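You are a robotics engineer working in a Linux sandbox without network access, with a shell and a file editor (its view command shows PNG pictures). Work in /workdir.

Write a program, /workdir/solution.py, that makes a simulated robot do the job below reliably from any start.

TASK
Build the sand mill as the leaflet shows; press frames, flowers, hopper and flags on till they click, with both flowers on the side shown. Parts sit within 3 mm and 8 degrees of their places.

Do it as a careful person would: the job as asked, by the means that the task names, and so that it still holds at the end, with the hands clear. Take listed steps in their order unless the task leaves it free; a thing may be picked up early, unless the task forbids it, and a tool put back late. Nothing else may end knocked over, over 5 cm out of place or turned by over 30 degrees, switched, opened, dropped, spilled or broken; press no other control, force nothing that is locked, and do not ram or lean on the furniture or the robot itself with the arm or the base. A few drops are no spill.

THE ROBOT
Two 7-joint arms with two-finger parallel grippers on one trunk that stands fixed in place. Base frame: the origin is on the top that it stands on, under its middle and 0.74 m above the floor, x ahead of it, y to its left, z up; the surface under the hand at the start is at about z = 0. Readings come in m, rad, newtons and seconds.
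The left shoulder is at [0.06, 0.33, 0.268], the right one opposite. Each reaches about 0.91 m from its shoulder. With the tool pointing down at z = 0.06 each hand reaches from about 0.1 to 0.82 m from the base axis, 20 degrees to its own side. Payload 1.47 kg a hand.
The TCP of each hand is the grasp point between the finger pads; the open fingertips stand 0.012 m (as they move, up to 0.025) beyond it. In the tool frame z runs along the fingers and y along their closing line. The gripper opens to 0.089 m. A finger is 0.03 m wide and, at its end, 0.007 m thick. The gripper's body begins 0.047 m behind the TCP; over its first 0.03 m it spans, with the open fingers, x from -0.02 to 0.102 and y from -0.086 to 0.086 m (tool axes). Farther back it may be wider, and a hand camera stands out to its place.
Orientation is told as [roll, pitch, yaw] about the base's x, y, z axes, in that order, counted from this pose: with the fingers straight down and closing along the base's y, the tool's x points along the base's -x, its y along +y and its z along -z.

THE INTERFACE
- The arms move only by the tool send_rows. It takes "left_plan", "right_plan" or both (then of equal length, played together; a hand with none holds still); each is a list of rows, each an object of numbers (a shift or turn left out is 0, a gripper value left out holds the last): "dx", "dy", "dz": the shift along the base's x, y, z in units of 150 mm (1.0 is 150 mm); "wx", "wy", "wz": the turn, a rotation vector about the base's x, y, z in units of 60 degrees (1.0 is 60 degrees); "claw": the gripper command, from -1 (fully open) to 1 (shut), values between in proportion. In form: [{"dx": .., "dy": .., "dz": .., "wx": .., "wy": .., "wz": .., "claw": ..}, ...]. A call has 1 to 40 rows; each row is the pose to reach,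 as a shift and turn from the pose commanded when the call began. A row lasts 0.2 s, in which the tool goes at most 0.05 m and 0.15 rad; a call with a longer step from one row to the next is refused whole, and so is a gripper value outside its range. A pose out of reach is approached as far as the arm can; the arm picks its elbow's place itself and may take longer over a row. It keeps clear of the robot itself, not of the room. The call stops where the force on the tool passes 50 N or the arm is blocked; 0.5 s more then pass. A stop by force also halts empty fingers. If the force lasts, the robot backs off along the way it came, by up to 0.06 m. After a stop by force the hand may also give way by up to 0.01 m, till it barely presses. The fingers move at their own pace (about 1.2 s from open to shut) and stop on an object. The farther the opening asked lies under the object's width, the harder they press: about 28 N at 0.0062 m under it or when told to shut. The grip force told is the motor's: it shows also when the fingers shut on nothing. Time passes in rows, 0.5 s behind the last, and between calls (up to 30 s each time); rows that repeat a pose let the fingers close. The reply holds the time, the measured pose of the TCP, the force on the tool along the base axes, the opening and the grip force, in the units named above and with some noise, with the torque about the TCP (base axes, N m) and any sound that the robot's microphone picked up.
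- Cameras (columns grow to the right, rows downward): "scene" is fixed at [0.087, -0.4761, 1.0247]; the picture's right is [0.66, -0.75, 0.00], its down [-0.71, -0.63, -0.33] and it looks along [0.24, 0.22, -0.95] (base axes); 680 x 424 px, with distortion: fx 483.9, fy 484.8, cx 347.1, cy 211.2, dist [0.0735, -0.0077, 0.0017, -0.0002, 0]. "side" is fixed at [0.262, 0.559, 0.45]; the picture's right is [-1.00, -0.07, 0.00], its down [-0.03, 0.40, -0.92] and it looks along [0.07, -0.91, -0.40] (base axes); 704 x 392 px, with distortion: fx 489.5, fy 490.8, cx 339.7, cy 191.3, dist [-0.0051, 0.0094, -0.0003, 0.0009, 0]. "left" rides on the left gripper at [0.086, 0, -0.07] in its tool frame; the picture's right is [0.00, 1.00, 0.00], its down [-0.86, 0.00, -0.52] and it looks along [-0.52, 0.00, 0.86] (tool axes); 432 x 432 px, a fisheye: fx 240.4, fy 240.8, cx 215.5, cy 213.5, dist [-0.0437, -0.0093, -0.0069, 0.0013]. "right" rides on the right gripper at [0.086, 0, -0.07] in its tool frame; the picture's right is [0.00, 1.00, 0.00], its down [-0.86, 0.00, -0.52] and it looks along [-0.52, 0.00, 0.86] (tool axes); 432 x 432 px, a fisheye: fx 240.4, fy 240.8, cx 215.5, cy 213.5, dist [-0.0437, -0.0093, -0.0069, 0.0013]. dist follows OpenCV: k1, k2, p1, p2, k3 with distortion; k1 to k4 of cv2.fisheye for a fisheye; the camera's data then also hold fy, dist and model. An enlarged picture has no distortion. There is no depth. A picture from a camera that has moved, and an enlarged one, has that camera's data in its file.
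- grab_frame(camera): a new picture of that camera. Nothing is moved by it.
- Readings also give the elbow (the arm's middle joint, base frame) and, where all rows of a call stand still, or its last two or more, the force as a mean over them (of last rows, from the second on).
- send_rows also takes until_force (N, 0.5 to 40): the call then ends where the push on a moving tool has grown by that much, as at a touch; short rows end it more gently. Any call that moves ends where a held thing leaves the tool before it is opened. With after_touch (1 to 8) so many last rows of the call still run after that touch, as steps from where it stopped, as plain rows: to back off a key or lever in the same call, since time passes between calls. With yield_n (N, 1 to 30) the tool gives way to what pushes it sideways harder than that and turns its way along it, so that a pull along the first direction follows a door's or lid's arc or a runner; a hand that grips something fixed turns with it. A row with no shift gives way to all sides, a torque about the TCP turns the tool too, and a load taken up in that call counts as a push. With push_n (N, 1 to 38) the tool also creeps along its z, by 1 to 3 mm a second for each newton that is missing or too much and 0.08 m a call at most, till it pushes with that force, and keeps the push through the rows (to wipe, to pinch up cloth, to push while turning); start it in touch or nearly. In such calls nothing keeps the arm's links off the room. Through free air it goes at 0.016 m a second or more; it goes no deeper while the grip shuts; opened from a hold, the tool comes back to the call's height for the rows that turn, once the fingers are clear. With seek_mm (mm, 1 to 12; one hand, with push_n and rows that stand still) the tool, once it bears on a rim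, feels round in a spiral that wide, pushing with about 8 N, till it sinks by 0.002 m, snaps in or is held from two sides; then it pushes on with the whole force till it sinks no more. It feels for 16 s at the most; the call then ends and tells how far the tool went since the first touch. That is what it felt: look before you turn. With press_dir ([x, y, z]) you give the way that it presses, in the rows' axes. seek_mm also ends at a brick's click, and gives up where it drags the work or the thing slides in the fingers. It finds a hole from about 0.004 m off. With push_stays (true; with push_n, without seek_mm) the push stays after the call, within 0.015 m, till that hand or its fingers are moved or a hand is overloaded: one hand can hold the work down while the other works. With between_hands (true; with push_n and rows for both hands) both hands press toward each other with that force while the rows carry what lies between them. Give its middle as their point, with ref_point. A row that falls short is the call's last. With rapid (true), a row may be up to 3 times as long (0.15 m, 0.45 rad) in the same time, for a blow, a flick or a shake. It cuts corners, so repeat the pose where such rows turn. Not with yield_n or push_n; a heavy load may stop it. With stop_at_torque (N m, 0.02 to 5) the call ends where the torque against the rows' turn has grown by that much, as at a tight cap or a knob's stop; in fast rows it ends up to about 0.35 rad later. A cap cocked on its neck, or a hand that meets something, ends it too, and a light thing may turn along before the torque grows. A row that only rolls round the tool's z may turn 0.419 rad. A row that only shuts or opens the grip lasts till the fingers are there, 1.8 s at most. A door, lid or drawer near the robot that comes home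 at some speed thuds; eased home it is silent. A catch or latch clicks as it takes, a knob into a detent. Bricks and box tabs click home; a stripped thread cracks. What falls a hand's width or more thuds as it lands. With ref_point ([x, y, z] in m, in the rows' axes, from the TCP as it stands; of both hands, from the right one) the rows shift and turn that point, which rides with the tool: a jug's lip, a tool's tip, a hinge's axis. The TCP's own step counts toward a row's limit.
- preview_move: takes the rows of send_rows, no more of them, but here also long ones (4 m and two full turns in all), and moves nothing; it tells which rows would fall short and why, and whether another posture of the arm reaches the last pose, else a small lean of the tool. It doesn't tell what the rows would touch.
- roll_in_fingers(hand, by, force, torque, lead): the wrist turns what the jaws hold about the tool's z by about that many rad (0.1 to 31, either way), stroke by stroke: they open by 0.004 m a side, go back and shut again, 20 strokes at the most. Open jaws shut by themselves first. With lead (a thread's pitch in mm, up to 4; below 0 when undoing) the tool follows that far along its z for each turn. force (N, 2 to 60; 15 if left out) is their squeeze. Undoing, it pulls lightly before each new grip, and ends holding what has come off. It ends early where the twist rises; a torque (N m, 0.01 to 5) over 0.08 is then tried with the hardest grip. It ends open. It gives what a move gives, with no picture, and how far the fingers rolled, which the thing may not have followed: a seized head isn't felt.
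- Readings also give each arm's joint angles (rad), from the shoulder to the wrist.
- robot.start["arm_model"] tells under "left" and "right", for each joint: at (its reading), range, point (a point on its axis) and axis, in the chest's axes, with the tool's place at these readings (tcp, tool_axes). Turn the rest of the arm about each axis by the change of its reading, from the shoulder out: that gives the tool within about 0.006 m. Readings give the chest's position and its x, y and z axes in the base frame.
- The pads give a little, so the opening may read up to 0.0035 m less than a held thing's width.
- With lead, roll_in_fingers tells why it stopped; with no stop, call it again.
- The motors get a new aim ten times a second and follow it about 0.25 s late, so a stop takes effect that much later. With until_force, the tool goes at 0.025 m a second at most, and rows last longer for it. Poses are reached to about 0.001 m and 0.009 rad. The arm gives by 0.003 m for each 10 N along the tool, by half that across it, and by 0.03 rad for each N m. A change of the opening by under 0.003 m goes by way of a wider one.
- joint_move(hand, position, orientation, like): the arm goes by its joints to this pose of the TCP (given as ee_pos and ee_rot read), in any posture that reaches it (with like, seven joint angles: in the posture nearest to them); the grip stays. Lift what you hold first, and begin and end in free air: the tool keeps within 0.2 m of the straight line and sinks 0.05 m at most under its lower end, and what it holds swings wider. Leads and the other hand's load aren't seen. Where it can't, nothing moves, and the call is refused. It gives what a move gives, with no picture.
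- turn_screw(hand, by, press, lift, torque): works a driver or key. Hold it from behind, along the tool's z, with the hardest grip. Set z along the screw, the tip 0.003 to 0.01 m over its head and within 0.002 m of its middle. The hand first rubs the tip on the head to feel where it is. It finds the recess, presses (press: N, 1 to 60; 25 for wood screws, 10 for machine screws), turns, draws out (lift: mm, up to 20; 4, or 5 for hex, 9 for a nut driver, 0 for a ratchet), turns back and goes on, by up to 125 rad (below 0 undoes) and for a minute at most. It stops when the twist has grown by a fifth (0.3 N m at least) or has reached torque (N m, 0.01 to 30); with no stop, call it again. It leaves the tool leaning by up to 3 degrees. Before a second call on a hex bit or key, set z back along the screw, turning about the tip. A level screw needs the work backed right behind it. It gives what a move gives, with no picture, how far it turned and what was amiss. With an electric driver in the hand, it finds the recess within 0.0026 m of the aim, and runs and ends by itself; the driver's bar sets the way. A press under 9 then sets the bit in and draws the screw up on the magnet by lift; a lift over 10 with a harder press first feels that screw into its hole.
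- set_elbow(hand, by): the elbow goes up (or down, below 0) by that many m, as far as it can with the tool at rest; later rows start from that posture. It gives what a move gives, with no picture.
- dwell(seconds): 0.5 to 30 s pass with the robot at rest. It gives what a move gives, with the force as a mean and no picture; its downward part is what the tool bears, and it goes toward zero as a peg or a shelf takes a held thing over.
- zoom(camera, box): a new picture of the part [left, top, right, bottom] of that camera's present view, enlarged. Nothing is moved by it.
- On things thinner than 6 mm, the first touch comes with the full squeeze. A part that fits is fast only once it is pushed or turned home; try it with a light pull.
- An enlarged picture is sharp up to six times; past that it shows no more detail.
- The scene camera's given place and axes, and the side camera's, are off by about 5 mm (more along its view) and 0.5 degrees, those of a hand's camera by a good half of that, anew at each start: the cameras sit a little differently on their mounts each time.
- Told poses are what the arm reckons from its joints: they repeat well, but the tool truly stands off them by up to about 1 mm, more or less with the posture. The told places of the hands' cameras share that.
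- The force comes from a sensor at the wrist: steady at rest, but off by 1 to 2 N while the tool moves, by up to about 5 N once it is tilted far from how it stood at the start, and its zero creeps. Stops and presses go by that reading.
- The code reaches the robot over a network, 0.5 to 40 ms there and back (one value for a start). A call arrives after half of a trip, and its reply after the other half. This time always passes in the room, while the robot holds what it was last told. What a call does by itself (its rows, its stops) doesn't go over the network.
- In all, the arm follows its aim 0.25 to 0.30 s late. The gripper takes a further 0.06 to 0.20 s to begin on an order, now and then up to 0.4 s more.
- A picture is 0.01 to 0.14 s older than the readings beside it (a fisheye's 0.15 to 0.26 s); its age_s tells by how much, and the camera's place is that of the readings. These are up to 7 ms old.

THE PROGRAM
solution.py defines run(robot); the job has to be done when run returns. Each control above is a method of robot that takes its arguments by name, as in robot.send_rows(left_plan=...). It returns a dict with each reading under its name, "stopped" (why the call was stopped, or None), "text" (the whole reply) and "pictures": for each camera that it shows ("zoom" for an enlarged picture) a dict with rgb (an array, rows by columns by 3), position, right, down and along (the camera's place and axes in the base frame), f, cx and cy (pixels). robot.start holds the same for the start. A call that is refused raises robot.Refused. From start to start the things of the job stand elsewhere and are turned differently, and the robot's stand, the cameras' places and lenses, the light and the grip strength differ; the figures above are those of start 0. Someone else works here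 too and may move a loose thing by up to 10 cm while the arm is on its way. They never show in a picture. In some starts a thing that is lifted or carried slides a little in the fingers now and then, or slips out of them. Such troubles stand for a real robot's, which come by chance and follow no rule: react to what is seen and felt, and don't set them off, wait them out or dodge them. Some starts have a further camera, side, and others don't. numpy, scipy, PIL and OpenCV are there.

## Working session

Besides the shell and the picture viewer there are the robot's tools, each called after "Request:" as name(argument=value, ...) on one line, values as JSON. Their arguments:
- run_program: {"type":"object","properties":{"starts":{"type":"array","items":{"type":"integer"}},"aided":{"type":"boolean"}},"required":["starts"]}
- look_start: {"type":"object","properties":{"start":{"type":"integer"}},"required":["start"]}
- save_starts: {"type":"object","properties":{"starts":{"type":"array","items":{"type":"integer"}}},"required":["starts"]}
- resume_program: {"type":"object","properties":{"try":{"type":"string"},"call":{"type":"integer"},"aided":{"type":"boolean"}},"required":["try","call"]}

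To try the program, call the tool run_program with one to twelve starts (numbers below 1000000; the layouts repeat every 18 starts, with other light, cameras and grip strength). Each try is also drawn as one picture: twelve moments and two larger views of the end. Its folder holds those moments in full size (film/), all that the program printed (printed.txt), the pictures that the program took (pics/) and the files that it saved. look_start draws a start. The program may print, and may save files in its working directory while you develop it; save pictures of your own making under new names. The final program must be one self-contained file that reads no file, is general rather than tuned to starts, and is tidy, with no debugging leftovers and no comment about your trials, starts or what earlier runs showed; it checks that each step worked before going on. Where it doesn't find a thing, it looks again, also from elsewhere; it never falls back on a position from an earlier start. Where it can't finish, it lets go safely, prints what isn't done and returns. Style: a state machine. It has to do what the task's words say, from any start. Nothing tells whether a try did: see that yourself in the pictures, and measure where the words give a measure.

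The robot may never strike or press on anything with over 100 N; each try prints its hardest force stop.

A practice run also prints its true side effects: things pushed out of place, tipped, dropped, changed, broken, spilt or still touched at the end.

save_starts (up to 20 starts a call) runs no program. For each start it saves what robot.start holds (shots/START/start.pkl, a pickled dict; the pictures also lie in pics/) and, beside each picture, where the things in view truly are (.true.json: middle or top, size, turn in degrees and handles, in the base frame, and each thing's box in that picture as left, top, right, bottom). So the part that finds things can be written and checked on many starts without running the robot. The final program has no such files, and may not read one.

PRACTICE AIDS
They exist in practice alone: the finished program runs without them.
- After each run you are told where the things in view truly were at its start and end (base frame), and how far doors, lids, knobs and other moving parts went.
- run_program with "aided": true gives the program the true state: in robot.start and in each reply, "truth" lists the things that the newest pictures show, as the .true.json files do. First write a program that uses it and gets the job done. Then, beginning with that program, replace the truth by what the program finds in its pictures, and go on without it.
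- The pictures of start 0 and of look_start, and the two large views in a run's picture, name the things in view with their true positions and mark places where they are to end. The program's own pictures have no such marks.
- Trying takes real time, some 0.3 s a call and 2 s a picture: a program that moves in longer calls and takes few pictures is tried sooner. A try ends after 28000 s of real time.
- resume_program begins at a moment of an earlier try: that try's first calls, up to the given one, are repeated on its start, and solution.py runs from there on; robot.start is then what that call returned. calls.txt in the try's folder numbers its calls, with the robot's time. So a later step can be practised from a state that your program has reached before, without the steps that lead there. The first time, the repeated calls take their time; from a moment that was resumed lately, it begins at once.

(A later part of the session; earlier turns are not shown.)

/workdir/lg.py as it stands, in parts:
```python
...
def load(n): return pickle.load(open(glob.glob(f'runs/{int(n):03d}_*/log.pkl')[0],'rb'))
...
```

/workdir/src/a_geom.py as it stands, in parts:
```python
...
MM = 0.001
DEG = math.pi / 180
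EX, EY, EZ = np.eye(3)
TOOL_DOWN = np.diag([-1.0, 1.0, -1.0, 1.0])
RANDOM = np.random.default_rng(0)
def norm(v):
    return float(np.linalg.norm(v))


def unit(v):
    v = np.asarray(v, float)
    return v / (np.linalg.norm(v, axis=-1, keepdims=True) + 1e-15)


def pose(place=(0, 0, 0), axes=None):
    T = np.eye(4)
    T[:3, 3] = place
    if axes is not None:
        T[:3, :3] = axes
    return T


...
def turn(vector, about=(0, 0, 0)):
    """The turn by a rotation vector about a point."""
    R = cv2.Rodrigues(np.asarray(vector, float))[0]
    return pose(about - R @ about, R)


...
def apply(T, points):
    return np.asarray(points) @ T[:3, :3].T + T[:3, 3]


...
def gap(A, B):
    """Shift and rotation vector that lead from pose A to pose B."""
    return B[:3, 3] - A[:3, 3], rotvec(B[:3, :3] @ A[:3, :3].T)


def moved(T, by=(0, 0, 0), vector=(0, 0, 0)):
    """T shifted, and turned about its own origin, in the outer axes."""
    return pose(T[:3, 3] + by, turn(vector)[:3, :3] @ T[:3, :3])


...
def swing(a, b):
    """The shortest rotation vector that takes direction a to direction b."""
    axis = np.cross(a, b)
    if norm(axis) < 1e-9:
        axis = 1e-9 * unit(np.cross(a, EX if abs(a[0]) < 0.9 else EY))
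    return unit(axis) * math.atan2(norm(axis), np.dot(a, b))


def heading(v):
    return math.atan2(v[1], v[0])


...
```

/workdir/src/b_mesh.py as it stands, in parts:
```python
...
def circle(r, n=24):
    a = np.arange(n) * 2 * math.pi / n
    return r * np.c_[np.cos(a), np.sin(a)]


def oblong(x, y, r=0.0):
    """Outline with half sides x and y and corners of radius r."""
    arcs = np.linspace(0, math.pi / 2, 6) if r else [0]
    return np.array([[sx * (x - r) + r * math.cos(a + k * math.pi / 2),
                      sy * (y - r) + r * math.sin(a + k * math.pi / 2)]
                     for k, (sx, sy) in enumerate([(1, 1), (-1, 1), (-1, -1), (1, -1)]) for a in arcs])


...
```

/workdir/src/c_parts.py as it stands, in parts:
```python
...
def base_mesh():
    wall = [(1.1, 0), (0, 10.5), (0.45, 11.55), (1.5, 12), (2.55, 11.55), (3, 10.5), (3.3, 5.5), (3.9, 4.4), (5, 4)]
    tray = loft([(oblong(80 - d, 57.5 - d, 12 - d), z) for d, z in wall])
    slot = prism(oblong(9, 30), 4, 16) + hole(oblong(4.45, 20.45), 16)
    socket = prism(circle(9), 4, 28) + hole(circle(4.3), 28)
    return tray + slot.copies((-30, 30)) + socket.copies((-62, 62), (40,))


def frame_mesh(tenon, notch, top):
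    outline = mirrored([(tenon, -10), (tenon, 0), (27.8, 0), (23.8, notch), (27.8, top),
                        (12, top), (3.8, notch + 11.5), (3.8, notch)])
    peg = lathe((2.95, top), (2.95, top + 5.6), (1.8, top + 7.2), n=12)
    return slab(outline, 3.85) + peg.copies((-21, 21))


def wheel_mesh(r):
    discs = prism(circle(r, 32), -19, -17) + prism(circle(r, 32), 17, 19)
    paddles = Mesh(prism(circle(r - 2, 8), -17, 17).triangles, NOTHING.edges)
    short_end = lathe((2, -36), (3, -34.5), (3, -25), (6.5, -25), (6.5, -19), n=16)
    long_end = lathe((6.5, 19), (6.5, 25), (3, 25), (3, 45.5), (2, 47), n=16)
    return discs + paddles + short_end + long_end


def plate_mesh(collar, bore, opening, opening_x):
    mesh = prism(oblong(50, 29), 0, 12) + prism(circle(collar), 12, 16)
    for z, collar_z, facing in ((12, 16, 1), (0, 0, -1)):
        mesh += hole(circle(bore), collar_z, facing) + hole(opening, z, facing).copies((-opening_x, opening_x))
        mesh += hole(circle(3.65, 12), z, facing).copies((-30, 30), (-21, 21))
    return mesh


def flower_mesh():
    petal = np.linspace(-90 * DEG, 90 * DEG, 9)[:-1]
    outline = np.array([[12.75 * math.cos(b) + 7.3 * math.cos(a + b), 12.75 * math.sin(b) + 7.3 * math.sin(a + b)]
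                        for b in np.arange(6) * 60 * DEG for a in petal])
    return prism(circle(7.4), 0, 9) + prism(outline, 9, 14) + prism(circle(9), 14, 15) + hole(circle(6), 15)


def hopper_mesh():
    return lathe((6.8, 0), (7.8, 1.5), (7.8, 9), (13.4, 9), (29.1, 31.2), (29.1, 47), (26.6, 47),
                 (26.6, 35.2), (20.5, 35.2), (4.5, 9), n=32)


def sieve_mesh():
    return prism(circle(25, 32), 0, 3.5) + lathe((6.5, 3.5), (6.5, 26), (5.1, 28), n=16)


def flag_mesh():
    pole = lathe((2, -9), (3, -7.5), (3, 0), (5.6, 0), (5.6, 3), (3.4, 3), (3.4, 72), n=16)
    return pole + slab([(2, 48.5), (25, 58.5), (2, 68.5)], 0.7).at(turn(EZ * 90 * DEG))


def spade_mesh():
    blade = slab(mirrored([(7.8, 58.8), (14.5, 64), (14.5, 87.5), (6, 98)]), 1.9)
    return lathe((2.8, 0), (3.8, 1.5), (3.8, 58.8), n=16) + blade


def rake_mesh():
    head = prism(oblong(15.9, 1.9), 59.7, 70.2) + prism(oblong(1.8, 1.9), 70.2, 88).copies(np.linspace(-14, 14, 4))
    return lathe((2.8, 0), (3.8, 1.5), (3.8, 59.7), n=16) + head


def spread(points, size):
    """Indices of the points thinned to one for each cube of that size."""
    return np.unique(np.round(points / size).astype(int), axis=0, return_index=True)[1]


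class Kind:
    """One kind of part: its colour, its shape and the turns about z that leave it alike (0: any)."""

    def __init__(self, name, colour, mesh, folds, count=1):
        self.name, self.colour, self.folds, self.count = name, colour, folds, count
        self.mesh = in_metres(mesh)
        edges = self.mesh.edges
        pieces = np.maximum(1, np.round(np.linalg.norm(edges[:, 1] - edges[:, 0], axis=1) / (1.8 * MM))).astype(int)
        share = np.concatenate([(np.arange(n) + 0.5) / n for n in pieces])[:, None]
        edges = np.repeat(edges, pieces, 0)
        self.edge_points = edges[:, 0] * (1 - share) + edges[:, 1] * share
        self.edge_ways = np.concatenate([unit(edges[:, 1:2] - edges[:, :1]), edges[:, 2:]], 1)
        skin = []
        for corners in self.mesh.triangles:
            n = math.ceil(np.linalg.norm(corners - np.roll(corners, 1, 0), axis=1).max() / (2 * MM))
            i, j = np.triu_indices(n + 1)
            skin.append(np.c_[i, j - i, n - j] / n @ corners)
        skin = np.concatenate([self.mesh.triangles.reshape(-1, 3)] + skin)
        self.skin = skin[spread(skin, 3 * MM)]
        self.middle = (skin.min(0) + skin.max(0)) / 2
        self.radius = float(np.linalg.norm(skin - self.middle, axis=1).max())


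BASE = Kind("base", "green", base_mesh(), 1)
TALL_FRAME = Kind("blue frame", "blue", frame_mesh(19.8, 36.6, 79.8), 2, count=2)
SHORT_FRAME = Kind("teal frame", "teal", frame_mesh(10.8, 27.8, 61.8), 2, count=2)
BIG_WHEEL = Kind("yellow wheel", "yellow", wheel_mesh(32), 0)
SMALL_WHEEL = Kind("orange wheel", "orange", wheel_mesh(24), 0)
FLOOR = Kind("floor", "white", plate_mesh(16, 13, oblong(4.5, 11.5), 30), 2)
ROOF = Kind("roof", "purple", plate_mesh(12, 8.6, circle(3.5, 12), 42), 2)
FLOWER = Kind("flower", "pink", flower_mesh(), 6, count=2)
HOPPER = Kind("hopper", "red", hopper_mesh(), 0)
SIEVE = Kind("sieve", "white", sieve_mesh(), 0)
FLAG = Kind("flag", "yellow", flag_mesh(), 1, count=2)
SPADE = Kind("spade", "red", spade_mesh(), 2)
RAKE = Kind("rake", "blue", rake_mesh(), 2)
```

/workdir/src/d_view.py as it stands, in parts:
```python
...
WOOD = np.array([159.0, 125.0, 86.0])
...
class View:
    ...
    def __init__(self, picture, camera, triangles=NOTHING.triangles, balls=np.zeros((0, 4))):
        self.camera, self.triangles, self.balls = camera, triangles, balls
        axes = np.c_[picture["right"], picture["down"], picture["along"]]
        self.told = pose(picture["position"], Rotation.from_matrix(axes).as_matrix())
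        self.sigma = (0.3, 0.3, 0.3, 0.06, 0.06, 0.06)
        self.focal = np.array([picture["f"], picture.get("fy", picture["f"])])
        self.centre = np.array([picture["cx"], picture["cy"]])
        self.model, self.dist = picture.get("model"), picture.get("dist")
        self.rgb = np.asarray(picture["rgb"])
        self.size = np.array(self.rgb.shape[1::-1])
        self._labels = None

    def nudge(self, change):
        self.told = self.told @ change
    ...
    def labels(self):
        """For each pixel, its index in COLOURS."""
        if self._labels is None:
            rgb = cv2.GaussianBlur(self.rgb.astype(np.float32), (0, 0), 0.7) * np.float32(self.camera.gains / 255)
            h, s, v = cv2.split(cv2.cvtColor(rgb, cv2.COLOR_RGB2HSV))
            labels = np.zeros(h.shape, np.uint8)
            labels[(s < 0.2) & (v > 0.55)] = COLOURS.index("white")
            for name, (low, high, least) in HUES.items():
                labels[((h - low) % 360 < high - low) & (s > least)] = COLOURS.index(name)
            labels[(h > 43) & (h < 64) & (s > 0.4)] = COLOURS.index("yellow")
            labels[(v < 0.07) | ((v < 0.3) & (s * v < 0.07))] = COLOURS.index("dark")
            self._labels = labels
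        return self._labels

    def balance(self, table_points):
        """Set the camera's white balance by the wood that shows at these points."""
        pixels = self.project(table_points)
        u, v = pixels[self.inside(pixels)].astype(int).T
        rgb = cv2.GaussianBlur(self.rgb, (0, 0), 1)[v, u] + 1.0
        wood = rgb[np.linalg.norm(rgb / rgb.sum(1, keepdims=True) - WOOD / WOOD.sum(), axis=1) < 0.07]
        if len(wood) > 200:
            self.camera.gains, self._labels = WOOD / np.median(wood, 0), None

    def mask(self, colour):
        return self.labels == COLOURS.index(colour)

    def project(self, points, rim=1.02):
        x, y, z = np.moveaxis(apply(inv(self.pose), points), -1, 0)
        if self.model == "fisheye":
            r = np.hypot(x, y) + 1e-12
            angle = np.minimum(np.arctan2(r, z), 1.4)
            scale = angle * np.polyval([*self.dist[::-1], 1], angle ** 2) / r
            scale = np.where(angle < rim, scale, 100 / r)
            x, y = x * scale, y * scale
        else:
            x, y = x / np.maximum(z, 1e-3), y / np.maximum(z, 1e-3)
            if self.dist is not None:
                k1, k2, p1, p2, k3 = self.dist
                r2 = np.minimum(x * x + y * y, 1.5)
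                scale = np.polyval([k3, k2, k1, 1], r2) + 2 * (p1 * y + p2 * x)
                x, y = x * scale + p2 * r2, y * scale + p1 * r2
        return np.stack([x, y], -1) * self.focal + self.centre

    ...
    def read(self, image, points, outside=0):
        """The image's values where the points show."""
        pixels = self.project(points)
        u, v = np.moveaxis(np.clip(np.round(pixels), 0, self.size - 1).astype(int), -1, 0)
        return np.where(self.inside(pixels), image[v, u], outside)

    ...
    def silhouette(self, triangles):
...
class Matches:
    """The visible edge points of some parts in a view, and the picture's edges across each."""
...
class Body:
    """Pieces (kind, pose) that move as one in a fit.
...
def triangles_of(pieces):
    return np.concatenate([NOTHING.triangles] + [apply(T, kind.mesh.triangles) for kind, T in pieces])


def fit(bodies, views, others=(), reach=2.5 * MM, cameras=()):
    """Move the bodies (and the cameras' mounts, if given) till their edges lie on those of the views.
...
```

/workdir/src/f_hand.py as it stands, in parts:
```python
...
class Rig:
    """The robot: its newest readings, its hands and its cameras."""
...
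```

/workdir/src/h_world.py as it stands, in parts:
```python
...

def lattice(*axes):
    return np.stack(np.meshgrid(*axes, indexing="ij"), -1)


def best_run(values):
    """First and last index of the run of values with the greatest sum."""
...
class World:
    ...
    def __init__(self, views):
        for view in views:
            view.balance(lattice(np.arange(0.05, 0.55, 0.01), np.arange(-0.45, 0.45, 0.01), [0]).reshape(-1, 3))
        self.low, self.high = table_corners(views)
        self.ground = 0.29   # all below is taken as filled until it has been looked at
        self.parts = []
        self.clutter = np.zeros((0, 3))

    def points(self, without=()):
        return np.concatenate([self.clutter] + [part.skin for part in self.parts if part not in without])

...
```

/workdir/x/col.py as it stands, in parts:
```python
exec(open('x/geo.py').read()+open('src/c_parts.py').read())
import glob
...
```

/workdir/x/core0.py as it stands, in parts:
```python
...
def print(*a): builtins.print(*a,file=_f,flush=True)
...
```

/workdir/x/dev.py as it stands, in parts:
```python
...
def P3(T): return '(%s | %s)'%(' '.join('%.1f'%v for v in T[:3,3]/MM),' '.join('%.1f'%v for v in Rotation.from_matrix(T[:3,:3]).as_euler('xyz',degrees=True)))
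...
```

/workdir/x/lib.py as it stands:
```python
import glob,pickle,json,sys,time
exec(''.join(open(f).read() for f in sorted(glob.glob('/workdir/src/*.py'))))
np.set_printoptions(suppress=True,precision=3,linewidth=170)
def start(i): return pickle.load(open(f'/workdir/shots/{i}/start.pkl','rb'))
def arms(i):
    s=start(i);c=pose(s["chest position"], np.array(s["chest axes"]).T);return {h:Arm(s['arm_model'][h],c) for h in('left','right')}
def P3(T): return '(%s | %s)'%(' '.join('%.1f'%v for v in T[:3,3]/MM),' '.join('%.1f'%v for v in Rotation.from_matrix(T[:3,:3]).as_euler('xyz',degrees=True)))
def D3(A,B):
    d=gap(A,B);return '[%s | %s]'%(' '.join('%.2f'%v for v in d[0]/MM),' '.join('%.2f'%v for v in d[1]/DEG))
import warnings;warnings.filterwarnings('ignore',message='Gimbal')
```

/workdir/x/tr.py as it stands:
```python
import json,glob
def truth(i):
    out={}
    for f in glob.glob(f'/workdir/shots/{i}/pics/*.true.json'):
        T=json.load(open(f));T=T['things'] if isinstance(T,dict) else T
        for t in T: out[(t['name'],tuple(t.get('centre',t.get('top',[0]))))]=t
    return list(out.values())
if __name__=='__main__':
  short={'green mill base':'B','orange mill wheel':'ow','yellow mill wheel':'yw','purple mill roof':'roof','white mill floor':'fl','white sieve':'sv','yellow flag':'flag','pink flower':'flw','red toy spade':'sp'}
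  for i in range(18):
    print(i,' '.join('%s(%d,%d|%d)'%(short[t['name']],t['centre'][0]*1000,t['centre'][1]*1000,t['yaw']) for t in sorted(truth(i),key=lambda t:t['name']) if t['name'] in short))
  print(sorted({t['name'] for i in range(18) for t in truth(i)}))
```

```bash
cd /workdir && cat > x/sub.py <<'EOF'
def sub(f,a,b):
    import glob
    f=glob.glob(f'/workdir/src/{f}_*.py')[0] if len(f)==1 else f
    s=open(f).read();assert s.count(a)==1,(f,s.count(a),a);open(f,'w').write(s.replace(a,b,1))
EOF
python3 - <<'EOF'
exec(open('/workdir/x/sub.py').read())
sub('d','''        self._labels = None

    def nudge''','''        self.gains, self._labels = camera.gains, None

    def nudge''')
sub('d','np.float32(self.camera.gains / 255)','np.float32(self.gains / 255)')
sub('d','''            self.camera.gains, self._labels = WOOD / np.median(wood, 0), None''','''            self.gains, self._labels = WOOD / np.median(wood, 0), None
            self.camera.gains = self.gains''')
sub('d','''    def balance(self, table_points):
        """Set the camera's white balance by the wood that shows at these points."""
        pixels = self.project(table_points)''','''    def balance(self):
        """Set the camera's white balance by the table's wood."""
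        pixels = self.project(lattice(np.arange(0, 0.6, 0.01), np.arange(-0.7, 0.7, 0.01), [0]))''')
sub('d','''    def project(self, points, rim=1.02):''','''    def project(self, points, rim=1.04):''')
sub('h','''def lattice(*axes):
    return np.stack(np.meshgrid(*axes, indexing="ij"), -1)


''','')
sub('h','view.balance(lattice(np.arange(0.05, 0.55, 0.01), np.arange(-0.45, 0.45, 0.01), [0]).reshape(-1, 3))','view.balance()')
sub('a','''def heading(v):''','''def lattice(*axes):
    return np.stack(np.meshgrid(*axes, indexing="ij"), -1)


def heading(v):''')
sub('c','''        self.radius = float(np.linalg.norm(skin - self.middle, axis=1).max())
''','''        self.radius = float(np.linalg.norm(skin - self.middle, axis=1).max())
        hull = ConvexHull(self.mesh.triangles.reshape(-1, 3))
        self.corners = hull.points[hull.vertices]
        self.twins = np.array([turn(EZ * a) for a in np.linspace(0, 2 * math.pi, folds or 24, endpoint=False)])
        self.rests = self._rests(hull.equations[:, :3])

    def _rests(self, downs):
        """The directions that point down when the part lies still, one of each set of twins."""
        heights = ((self.corners - self.skin.mean(0)) @ downs.T).max(0)
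        rests = []
        for i in np.argsort(heights):
            lowest = heights[i] <= heights[downs @ downs[i] > math.cos(7 * DEG)].min()
            if lowest and all((self.twins[:, :3, :3] @ downs[i] @ rest).max() < math.cos(20 * DEG) for rest in rests):
                tipped = unit(downs[i] + 0.06 * np.c_[circle(1, 8), np.zeros(8)] @ turn(swing(EZ, downs[i]))[:3, :3].T)
                if ((self.corners - self.skin.mean(0)) @ tipped.T).max(0).min() > heights[i]:
                    rests.append(downs[i])
        return rests

    def nearest_twin(self, T, like):
        """Of the poses that look the same as T, the one turned most like another."""
        between = T[:3, :3].T @ like[:3, :3]
        angle = math.atan2(between[1, 0] - between[0, 1], between[0, 0] + between[1, 1])
        if self.folds:
            angle = round(angle * self.folds / (2 * math.pi)) * 2 * math.pi / self.folds
        return T @ turn(EZ * angle)

    def miss(self, T, goal):
        """By how far and by what angle a pose is off the goal."""
        by, vector = gap(T, self.nearest_twin(goal, T))
        return norm(by), norm(vector)
''')
EOF
python3 - <<'EOF'
exec(open('/workdir/x/lib.py').read())
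for k in (BASE,TALL_FRAME,SHORT_FRAME,BIG_WHEEL,SMALL_WHEEL,FLOOR,ROOF,FLOWER,HOPPER,SIEVE,FLAG,SPADE,RAKE): print(k.name,len(k.skin),k.skin.mean(0)*1000,[r.round(2).tolist() for r in k.rests])
EOF
```

```text
base 6252 [0.001 2.665 5.344] [[0.0, 0.0, -1.0], [0.0, -0.18, 0.98]]
blue frame 1162 [ 0.027 -0.205 35.701] [[0.0, -1.0, 0.0], [1.0, -0.0, 0.0], [0.0, -0.0, -1.0], [0.0, 0.0, 1.0]]
teal frame 920 [ 0.027 -0.213 28.602] [[0.0, -1.0, 0.0], [1.0, -0.0, 0.0], [0.0, -0.0, -1.0], [0.51, -0.0, -0.86], [0.0, 0.0, 1.0]]
yellow wheel 1776 [0.081 0.123 0.617] [[0.47, 0.88, 0.0], [0.23, 0.44, -0.87], [0.32, 0.6, 0.73], [-0.0, 0.0, -1.0], [-0.0, -0.0, 1.0]]
orange wheel 1168 [0.012 0.021 1.01 ] [[0.47, 0.88, 0.0], [0.37, 0.69, 0.62], [0.29, 0.54, -0.79], [-0.0, 0.0, -1.0], [-0.0, -0.0, 1.0]]
floor 1903 [-0.024 -0.032  6.801] [[0.0, 0.0, -1.0], [0.0, -0.0, 1.0], [0.0, -1.0, -0.0], [-1.0, 0.0, -0.0]]
roof 1863 [-0.024 -0.033  6.612] [[0.0, 0.0, -1.0], [0.0, -0.0, 1.0], [0.0, -1.0, -0.0], [-1.0, 0.0, -0.0]]
flower 415 [ 0.018 -0.023 10.429] [[-0.0, 0.0, 1.0], [0.0, 0.0, -1.0], [0.48, -0.37, -0.79], [0.87, -0.5, 0.0]]
hopper 1790 [ 0.003  0.018 28.874] [[-0.0, -0.0, 1.0], [0.08, 0.81, -0.58], [-0.0, 0.0, -1.0]]
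sieve 635 [-0.003 -0.021  5.148] [[0.0, 0.0, -1.0], [-0.08, -0.77, 0.63], [0.0, -0.0, 1.0]]
flag 280 [-0.043  1.649 32.187] [[-0.99, 0.12, 0.03], [0.99, 0.12, 0.03], [-0.83, -0.56, 0.03], [0.83, -0.56, 0.03], [-0.56, -0.83, 0.03], [0.56, -0.83, 0.03], [-0.19, -0.98, 0.03], [0.19, -0.98, 0.03], [-0.19, 0.93, -0.31], [0.19, 0.93, -0.31], [-0.0, 0.0, 1.0]]
spade 477 [-0.034  0.08  61.392] [[-0.0, 1.0, 0.05], [-0.99, 0.0, -0.17], [-0.0, 0.0, 1.0], [0.0, 0.0, -1.0]]
rake 419 [-0.065  0.118 56.317] [[-0.12, 0.99, -0.0], [-0.98, 0.0, -0.2], [0.0, 0.0, 1.0], [-0.0, 0.0, -1.0]]
```

```bash
cd /workdir && python3 - <<'EOF'
exec(open('/workdir/x/sub.py').read())
s=open('src/c_parts.py').read()
a=s.index('        self.rests = self._rests');b=s.index('    def nearest_twin')
s=s[:a]+'''        self.rests = [turn(swing(unit(down), -EZ)) for down in rests]

'''+s[b:]
s=s[:s.index('BASE = Kind')]+'''BASE = Kind("base", "green", base_mesh(), 1, [-EZ])
TALL_FRAME = Kind("blue frame", "blue", frame_mesh(19.8, 36.6, 79.8), 2, [EY, -EZ], count=2)
SHORT_FRAME = Kind("teal frame", "teal", frame_mesh(10.8, 27.8, 61.8), 2, [EY, -EZ], count=2)
BIG_WHEEL = Kind("yellow wheel", "yellow", wheel_mesh(32), 0, [EY, (0, 1, -1.8), (0, 1, 1.1)])
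SMALL_WHEEL = Kind("orange wheel", "orange", wheel_mesh(24), 0, [EY, (0, 1, -1.3), (0, 1, 0.8)])
FLOOR = Kind("floor", "white", plate_mesh(16, 13, oblong(4.5, 11.5), 30), 2, [-EZ, EZ, EY])
ROOF = Kind("roof", "purple", plate_mesh(12, 8.6, circle(3.5, 12), 42), 2, [-EZ, EZ, EY])
FLOWER = Kind("flower", "pink", flower_mesh(), 6, [-EZ, EZ, (0, 1, -1.3)], count=2)
HOPPER = Kind("hopper", "red", hopper_mesh(), 0, [-EZ, EZ, (0, 1, -0.72)])
SIEVE = Kind("sieve", "white", sieve_mesh(), 0, [-EZ, (0, 1, 0.82)])
FLAG = Kind("flag", "yellow", flag_mesh(), 1, [(1, 0.12, 0.03), (-1, 0.12, 0.03)], count=2)
SPADE = Kind("spade", "red", spade_mesh(), 2, [EY, -EZ])
RAKE = Kind("rake", "blue", rake_mesh(), 2, [EY, -EZ])
KIT = [BASE, ROOF, FLOOR, BIG_WHEEL, SMALL_WHEEL, HOPPER, TALL_FRAME, SHORT_FRAME, SIEVE, FLOWER, SPADE, RAKE, FLAG]


@dataclass(eq=False)
class Part:
    kind: Kind
    pose: np.ndarray

    @property
    def piece(self):
        return self.kind, self.pose

    @property
    def skin(self):
        return apply(self.pose, self.kind.skin)

    @property
    def middle(self):
        return apply(self.pose, self.kind.middle)


'''
s=s.replace('''its colour, its shape and the turns about z that leave it alike (0: any)."""

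    def __init__(self, name, colour, mesh, folds, count=1):''','''its colour and shape, how many turns about z leave it alike (0: any)
    and which of its directions may point down when it lies or stands still."""

    def __init__(self, name, colour, mesh, folds, rests, count=1):''')
open('src/c_parts.py','w').write(s)
EOF
cat > src/g_find.py <<'EOF'
# ---------------------------------------------------------------------------
# Finding parts in wide views: by colour, then by outline, then by edges
# ---------------------------------------------------------------------------

CELL = 8 * MM
VOLUME = lattice(np.arange(-0.2, 0.8, CELL), np.arange(-0.96, 0.8, CELL), np.arange(CELL / 2, 0.32, CELL))


def grown(mask, pixels):
    disc = cv2.getStructuringElement(cv2.MORPH_ELLIPSE, (2 * pixels + 1,) * 2)
    return cv2.dilate(mask.astype(np.uint8), disc) > 0


def settled(kind, T):
    """The pose laid flat on the table if it nearly lies so, else None."""
    for rest in kind.rests:
        downs = kind.twins[:, :3, :3] @ -rest[2, :3] if kind.folds else [-kind.nearest_twin(rest, T)[2, :3]]
        if not kind.folds:
            downs = [turn(EZ * (heading(T[2]) - heading(rest[2])))[:3, :3] @ -rest[2, :3]]
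        vector = min((swing(T[:3, :3] @ down, -EZ) for down in downs), key=norm)
        laid = turn(vector, apply(T, kind.middle)) @ T
        height = apply(laid, kind.corners)[:, 2].min()
        if norm(vector) < 5 * DEG and height < 2.5 * MM:
            return moved(laid, -EZ * height)
    return None


class Patch:
    """What a view shows round a point, in cells: 1 for a kind's colour, -1 for background, 0 where it can't tell."""

    HALF = 36

    def __init__(self, view, image, point, kind):
        self.eye = view.eye
        along = unit(point - self.eye)
        axes = turn(swing(EZ, along))[:3, :3]
        cell = max(2.6 * MM, kind.radius / 18) / norm(point - self.eye)
        steps = (np.arange(-self.HALF, self.HALF, 0.5) + 0.25) * cell
        fine = view.read(image, self.eye + lattice(steps, steps, [1])[:, :, 0] @ axes.T)
        self.values = np.pad(cv2.resize(fine.astype(np.float32), None, fx=0.5, fy=0.5)[1:-1, 1:-1], 1)
        self.lens = axes / (cell, cell, 1)
        self.skin = kind.skin[spread(kind.skin, kind.radius / 18)].astype(np.float32)

    def covered(self, poses):
        maps = (poses[:, :3, :3].swapaxes(1, 2) @ self.lens).astype(np.float32)
        rays = self.skin @ maps + ((poses[:, None, :3, 3] - self.eye) @ self.lens).astype(np.float32)
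        u, v = (np.clip(rays[..., i] / rays[..., 2] + self.HALF, 0, 2 * self.HALF - 1).astype(np.int32) for i in (0, 1))
        cells = np.zeros((len(poses), *self.values.shape), bool)
        cells[np.arange(len(poses))[:, None], u, v] = True
        return cells

    def gain(self, poses):
        return self.covered(poses).reshape(len(poses), -1) @ self.values.ravel()

    def match(self, T):
        """The cells that speak for the pose less those against it, and the cells that it covers."""
        cells = self.covered(T[None])[0]
        return np.array([self.values[cells].sum() - self.values[grown(cells, 4) & ~cells].clip(0).sum(), cells.sum()])


def outline_poses(kind, point, patches):
    """Different poses near the point in which the kind fills the patches well, the best first."""
    def placed(rests, values):
        tilts = Rotation.from_rotvec(values[:, 3:] * (1, 1, 0)) * Rotation.from_rotvec(values[:, 3:] * EZ)
        T = rests.copy()
        T[:, :3, :3] = tilts.as_matrix() @ rests[:, :3, :3]
        T[:, :2, 3] = values[:, :2] - T[:, :2, :3] @ kind.middle
        T[:, 2, 3] = values[:, 2] - (T[:, 2, :3] @ kind.corners.T).min(1)
        return T

    rests = np.array([turn(EZ * yaw * DEG) @ rest for rest in kind.rests
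                      for yaw in range(0, 360 // (kind.folds or 12) if abs(rest[2, 2]) > 0.99 else 360, 20)])
    values = np.zeros((len(rests), 6))   # x, y, the height of its lowest point, two tilts and the yaw
    values[:, :3] = point - placed(rests, values)[:, :3] @ np.r_[kind.middle, 1]
    for keep, size in ((32, 14), (20, 9), (14, 6), (10, 4), (8, 2.5), (8, 1.5)):
        brood = 400 // len(rests)
        noise = RANDOM.normal(size=(len(rests), brood, 6)) * size * (MM, MM, 0.7 * MM, 0.6 * DEG, 0.6 * DEG, DEG)
        noise *= np.linspace(0, 1, brood)[:, None] ** 0.5
        tried = values[:, None] + noise
        tried[..., 2] = tried[..., 2].clip(0)
        poses = placed(np.repeat(rests, brood, 0), tried.reshape(-1, 6))
        gains = sum(patch.gain(poses) for patch in patches).reshape(-1, brood)
        gains = gains - np.abs(gains) * 0.15 * np.linalg.norm(tried[..., 3:5], axis=2)
        order = np.argsort(-gains.max(1))[:keep]
        rests, values = rests[order], tried[order, gains.argmax(1)[order]]
    poses = []
    for T in placed(rests, values):
        if all(kind.miss(T, other)[1] > 18 * DEG for other in poses):
            poses.append(T)
    return poses[:3]


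def best_fit(kind, guesses, views, others):
    """Of some rough poses, the one whose edges fit the views best, as a fitted body."""
    bodies = [Body([(kind, T)], (4, 4, 4, 6, 6, 6)) for T in guesses]
    for body in bodies:
        fit([body], views, others, reach=3 * MM)
    return max(bodies, key=lambda body: body.score)


def near(parts, point, distance):
    return [part.piece for part in parts if norm(part.middle - point) < part.kind.radius + distance]


class Finder:
    """Finds parts in some wide views of a still scene. What has been found no longer counts as evidence."""

    def __init__(self, views):
        self.views = views
        self.found = []
        self.taken = [np.zeros(view.labels.shape, bool) for view in views]
        self.bare = sum(view.read(~grown(~view.mask("wood"), 2), VOLUME) for view in views)

    def note(self, part):
        self.found.append(part)
        for view, taken in zip(self.views, self.taken):
            taken |= grown(view.silhouette(triangles_of([part.piece])), 2)

    def seeds(self, kind):
        """Points where the views agree on a patch of the kind's colour, the likeliest first."""
        maybe = self.bare <= 1
        votes = np.zeros(maybe.shape, np.float32)
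        votes[maybe] = sum(view.read(grown(view.mask(kind.colour) & ~taken, 2), VOLUME[maybe])
                           for view, taken in zip(self.views, self.taken))
        votes = (votes - 1 - 2.5 * self.bare).clip(0) ** 2
        plan = np.sqrt(votes.max(2))
        blobs = ndimage.gaussian_filter(plan, 0.45 * kind.radius / CELL)
        blobs -= 1.6 * ndimage.gaussian_filter(plan, 1.3 * kind.radius / CELL)
        peaks = np.argwhere((blobs == ndimage.maximum_filter(blobs, 5)) & (blobs > 0.02))
        for i, j in sorted(peaks, key=lambda peak: -blobs[tuple(peak)])[:8]:
            window = np.s_[max(0, i - 3):i + 4, max(0, j - 3):j + 4]
            yield np.average(VOLUME[window].reshape(-1, 3), 0, votes[window].ravel() ** 2 + 1e-6)

    def evidence(self, kind, point):
        """The views that show most of the kind's colour round the point, each with its patch."""
        pairs = []
        for view, taken in zip(self.views, self.taken):
            own = view.mask(kind.colour)
            background = np.where(view.mask("wood") | view.mask("other"), 1.0, 0.15) * ~grown(own, 1)
            pairs.append((view, Patch(view, (own - background) * ~taken, point, kind)))
        pairs.sort(key=lambda pair: -pair[1].values[24:-24, 24:-24].clip(0).sum() / norm(pair[0].eye - point) ** 3)
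        return [pair for pair in pairs[:4] if pair[1].values[24:-24, 24:-24].max() > 0]

    def find(self, kind):
        """One more part of that kind, or None."""
        best, best_merit = None, 0.62
        for point in self.seeds(kind):
            pairs = self.evidence(kind, point)
            if len(pairs) < 2:
                continue
            views, patches = zip(*pairs)
            guesses = outline_poses(kind, point, patches)
            if np.divide(*sum(patch.match(guesses[0]) for patch in patches)) < max(0.2, best_merit - 0.7):
                continue
            body = best_fit(kind, guesses, views, near(self.found, point, 0.08))
            merit = body.score + np.divide(*sum(patch.match(body.pose) for patch in patches))
            DEBUG.append((kind.name, point, round(body.score, 2), round(merit - body.score, 2)))
            if merit > best_merit:
                best, best_merit = Part(kind, body.pose), merit
            if best_merit > 1.05:
                break
        if best:
            self.note(best)
        return best


DEBUG = []
EOF
cat > x/sv.py <<'EOF'
exec(open('/workdir/x/lib.py').read())
exec(open('/workdir/x/tr.py').read().split('if __name__')[0])
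SV={int(d.split('start')[1]):d for d in sorted(glob.glob('/workdir/runs/02[78]_*'))}
def survey_views(i):
    s,D=pickle.load(open(SV[i]+'/D.pkl','rb'))
    class Rb: start=s
    rig=Rig(Rb);V=[]
    for cam,p,st in D:
        if cam=='scene': continue
        h=rig.hands[cam=='right']
        for g,(q,T,w) in zip(rig.hands,st):
            rig.readings[g.name+'_joint angles']=q;rig.readings[g.name+'_ee_pos']=T[:3,3];rig.readings[g.name+'_ee_rot']=Rotation.from_matrix((T@TOOL_DOWN)[:3,:3]).as_euler('xyz')
        v=rig.view(p,h.camera);v.balance();V.append(v)
    return rig,V
def terr(i,p):
    ts=[t for t in truth(i%18) if all(w in t['name'] for w in p.kind.name.split())]
    if not ts: return 'no truth'
    t=min(ts,key=lambda t:norm(p.middle-t['centre']));return '%s yaw %d/%d tilt %d/%d'%(((p.middle-t['centre'])*1000).round(1),heading(p.pose[:3,0])/DEG,t['yaw'],math.acos(np.clip(p.pose[2,2],-1,1))/DEG,t['tilt'])
def draw(V,parts,name='m0.png'):
    ims=[]
    cover=triangles_of([p.piece for p in parts])
    for v in V:
        im=cv2.resize(v.rgb,None,fx=1.5,fy=1.5,interpolation=cv2.INTER_CUBIC)
        for p in parts:
            for u in v.project(Matches(v,Body([p.piece],0),cover,.001).points): cv2.circle(im,tuple(np.round((u*1.5+.25)*16).astype(int).tolist()),4,(255,0,255) if p.kind.colour not in('pink','purple') else (0,255,0),-1,cv2.LINE_AA,4)
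        ims.append(im[:540])
    cv2.imwrite(name,np.concatenate([np.concatenate(ims[k:k+len(ims)//2],1) for k in (0,len(ims)//2)])[...,::-1])
EOF
cat > x/t9.py <<'EOF'
exec(open('/workdir/x/sv.py').read())
for i in map(int,sys.argv[1:]):
    rig,V=survey_views(i);t=time.time();F=Finder(V);print(i,'init',round(time.time()-t,1))
    for k in KIT:
        for n in range(k.count):
            t=time.time();DEBUG.clear();p=F.find(k);print(' ',k.name,round(time.time()-t,1),[(float(d[2]),float(d[3])) for d in DEBUG],p and terr(i,p))
    draw([V[j] for j in(0,1,2,4,5,6)],F.found)
EOF
python3 x/t9.py 10
```

```text
10 init 1.6
  base 1.9 [(0.62, 0.82)] [ 3.4 -0.4 -4.3] yaw -2/-3 tilt 0/0
  roof 1.6 [(0.83, 0.75)] [  0.3   1.5 -10.2] yaw -63/117 tilt 177/0
  floor 1.7 [(0.79, 0.58)] [-2.9  1.6 -7.9] yaw -86/95 tilt 173/0
  yellow wheel 4.4 [(0.5, 0.47)] [-5.8  0.2  7.1] yaw 179/179 tilt 86/90
  orange wheel 1.8 [(0.62, 0.49)] [ -5.3   8.5 -11.7] yaw 173/175 tilt 94/90
  hopper 1.7 [(0.6, 0.72)] no truth
  blue frame 2.4 [(0.56, 0.34), (0.67, 0.49)] [ 2.4  5.9 -7.7] yaw 0/-90 tilt 4/0
  blue frame 2.7 [(0.56, 0.32)] [  2.3  10.5 -12.1] yaw 4/-90 tilt 4/0
  teal frame 3.3 [(0.61, 0.21), (0.35, 0.09)] [ 3.7  0.9 -2.3] yaw 0/-90 tilt 2/0
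  teal frame 2.5 [(0.42, 0.36)] [-183.9  376.7  -29.1] yaw 164/-90 tilt 102/0
  sieve 1.4 [(0.7, 0.62)] [ 4.3 -0.  -0.2] yaw 6/-138 tilt 0/0
  flower 2.0 [(0.7, 0.29)] [-4.3 -2.3 -3.6] yaw -151/-92 tilt 175/0
  flower 2.1 [(0.7, 0.25)] [-3.6 -1.8 -9.1] yaw 27/-90 tilt 4/0
  spade 1.7 [] None
  rake 1.5 [] None
  flag 1.6 [] None
  flag 1.7 [] None
```

View /workdir/m0.png

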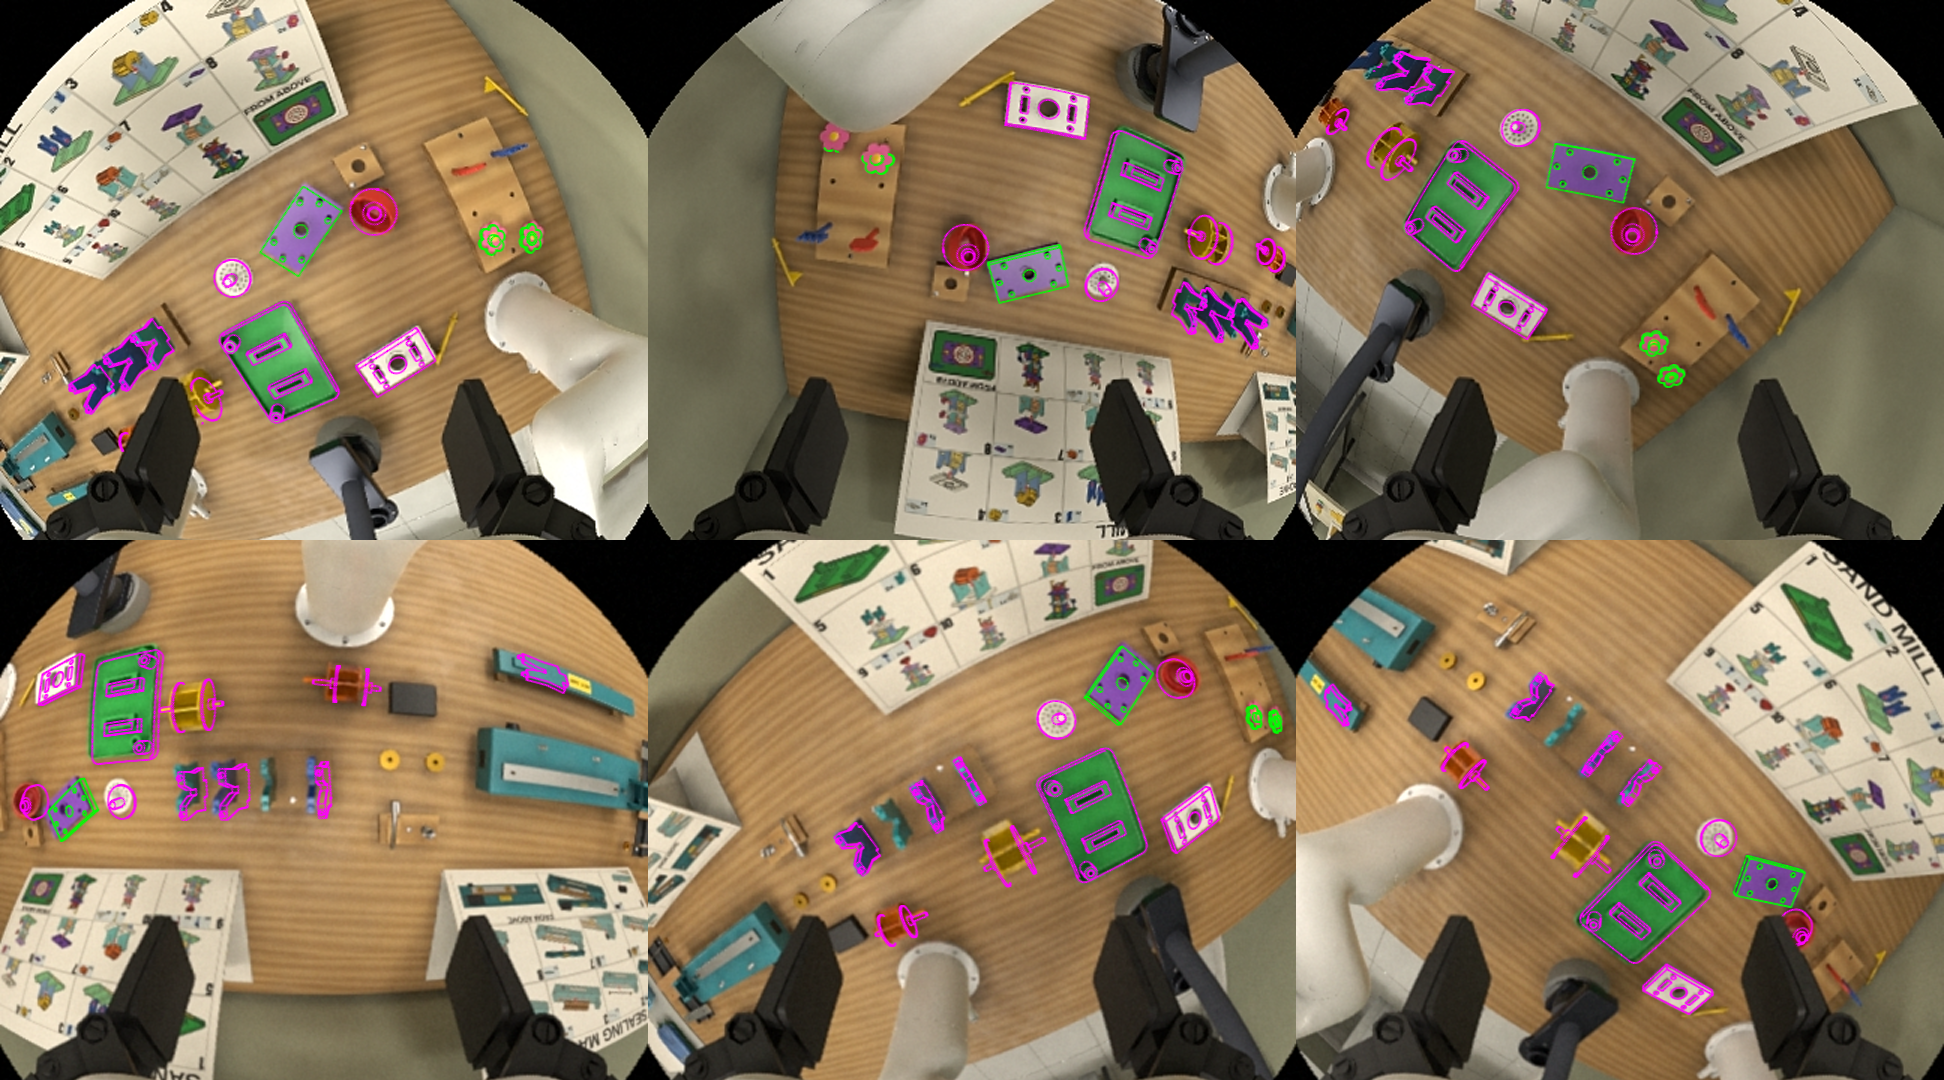

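```bash
cd /workdir && python3 - <<'EOF'
exec(open('/workdir/x/sub.py').read())
s=open('src/g_find.py').read()
a=s.index('def settled');b=s.index('class Patch')
s=s[:a]+'''def laid_down(kind, T):
    """The nearest pose in which the part lies still on the table."""
    vector = min((swing(T[:3, :3] @ twin.T @ rest[2, :3], EZ) for rest in kind.rests
                  for twin in (kind.twins if kind.folds else turn(EZ * (heading(rest[2]) - heading(T[2])))[None])[:, :3, :3]),
                 key=norm)
    laid = turn(vector, apply(T, kind.middle)) @ T
    return moved(laid, -EZ * apply(laid, kind.corners)[:, 2].min())


def body_of(part, slack=3):
    """A part as a body for a fit. If it seems to lie on the table it is kept there."""
    laid = laid_down(part.kind, part.pose)
    off = np.abs(apply(laid, part.kind.corners) - apply(part.pose, part.kind.corners)).max()
    if off < (15 if part.kind is BASE else 1.5 if part.kind is FLAG else 4) * MM:
        return Body([(part.kind, laid)], (slack, slack, 0.2, 0.1, 0.1, slack))
    return Body([part.piece], (slack,) * 6)


def calibrate(parts, views, reach):
    """Fit the parts and the cameras' mounts to the views together."""
    bodies = [body_of(part) for part in parts]
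    fit(bodies, views, reach=reach, cameras=list({id(view.camera): view.camera for view in views}.values()))
    for part, body in zip(parts, bodies):
        part.pose = body.pose
    DEBUG.append([round(b.score, 2) for b in bodies])


'''+s[b:]
open('src/g_find.py','w').write(s)
EOF
cat > x/t9.py <<'EOF'
exec(open('/workdir/x/sv.py').read())
for i in map(int,sys.argv[1:]):
    rig,V=survey_views(i);t=time.time();b=Finder(V).find(BASE);calibrate([b],V,8*MM);print(DEBUG[-1]);calibrate([b],V,3*MM);F=Finder(V);F.note(b);print(i,'init',round(time.time()-t,1),DEBUG[-1],terr(i,b),[P3(h.camera.error) for h in rig.hands])
    for k in KIT[1:]:
        for n in range(k.count):
            t=time.time();DEBUG.clear();p=F.find(k);print(' ',k.name,round(time.time()-t,1),[(float(d[2]),float(d[3])) for d in DEBUG],p and terr(i,p))
    t=time.time();calibrate(F.found,V,2*MM);print(round(time.time()-t,1),[P3(h.camera.error) for h in rig.hands])
    for p,s in zip(F.found,DEBUG[-1]): print(' ',p.kind.name,s,terr(i,p))
    draw([V[j] for j in(0,1,2,4,5,6)],F.found)
EOF
python3 x/t9.py 10
```

```text
[np.float64(0.72)]
10 init 6.8 [np.float64(0.72)] [-1.3 -0.1 -0. ] yaw -2/-3 tilt 0/0 ['(2.0 2.8 0.1 | -0.3 0.2 0.1)', '(1.4 1.7 -2.2 | -0.5 0.0 -0.4)']
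  roof 1.6 [(0.85, 0.79)] [-1.1 -0.6 -0.5] yaw -63/117 tilt 179/0
  floor 2.2 [(0.81, 0.63)] [-1.3 -0.8 -1.8] yaw -85/95 tilt 179/0
  yellow wheel 1.9 [(0.68, 0.7)] [-2.2 -0.6 -2.4] yaw 179/179 tilt 88/90
  orange wheel 1.7 [(0.74, 0.7)] [-1.9  2.1 -0.7] yaw 173/175 tilt 94/90
  hopper 2.1 [(0.76, 0.86)] no truth
  blue frame 2.0 [(0.69, 0.51)] [-1.6  1.9  1.3] yaw 0/-90 tilt 3/0
  blue frame 3.4 [(0.64, 0.24)] [-1.   1.7 -1.2] yaw 0/-90 tilt 1/0
  teal frame 3.2 [(0.68, 0.35)] [-1.1 -1.1 -0.5] yaw 179/-90 tilt 2/0
  teal frame 2.4 [] None
  sieve 1.7 [(0.82, 0.76)] [ -1.1  -3.9 -15.7] yaw 172/-138 tilt 154/0
  flower 1.5 [(0.72, 0.41)] [-0.7 -1.   0.4] yaw 29/-92 tilt 8/0
  flower 1.5 [(0.74, 0.34)] [-1.2 -1.8 -0.2] yaw 30/-90 tilt 4/0
  spade 1.4 [] None
  rake 1.5 [] None
  flag 1.2 [(0.8, 0.37)] [-0.5  0.8  2.6] yaw -86/-85 tilt 94/92
  flag 1.7 [(0.74, 0.27)] [ 0.2  2.3 -5.6] yaw 93/-135 tilt 91/92
5.6 ['(1.9 3.9 -1.9 | -0.2 0.2 0.1)', '(1.8 2.5 -5.0 | -0.5 -0.1 -0.2)']
  base 0.72 [-1.5  0.1  0.3] yaw -2/-3 tilt 0/0
  roof 0.84 [-0.7 -0.6 -0.1] yaw -63/117 tilt 179/0
  floor 0.79 [-1.8 -0.5 -0.1] yaw -85/95 tilt 179/0
  yellow wheel 0.71 [-1.9  0.2  0.7] yaw 178/179 tilt 91/90
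  orange wheel 0.75 [-2.   2.4  1.3] yaw 173/175 tilt 94/90
  hopper 0.72 no truth
  blue frame 0.68 [-0.9  1.3  2. ] yaw 0/-90 tilt 1/0
  blue frame 0.67 [-0.8  1.1  0.9] yaw 0/-90 tilt 0/0
  teal frame 0.68 [-0.9  0.8  1.2] yaw -179/-90 tilt 0/0
  sieve 0.89 [ -0.5  -1.5 -21.1] yaw 172/-138 tilt 174/0
  flower 0.7 [-1.5 -1.5  2.5] yaw 28/-92 tilt 5/0
  flower 0.68 [-2.  -2.6  1.7] yaw 30/-90 tilt 2/0
  flag 0.79 [-0.9 -1.4  2.9] yaw -85/-85 tilt 94/92
  flag 0.65 [-0.   2.2 -3.2] yaw 130/-135 tilt 92/92
```

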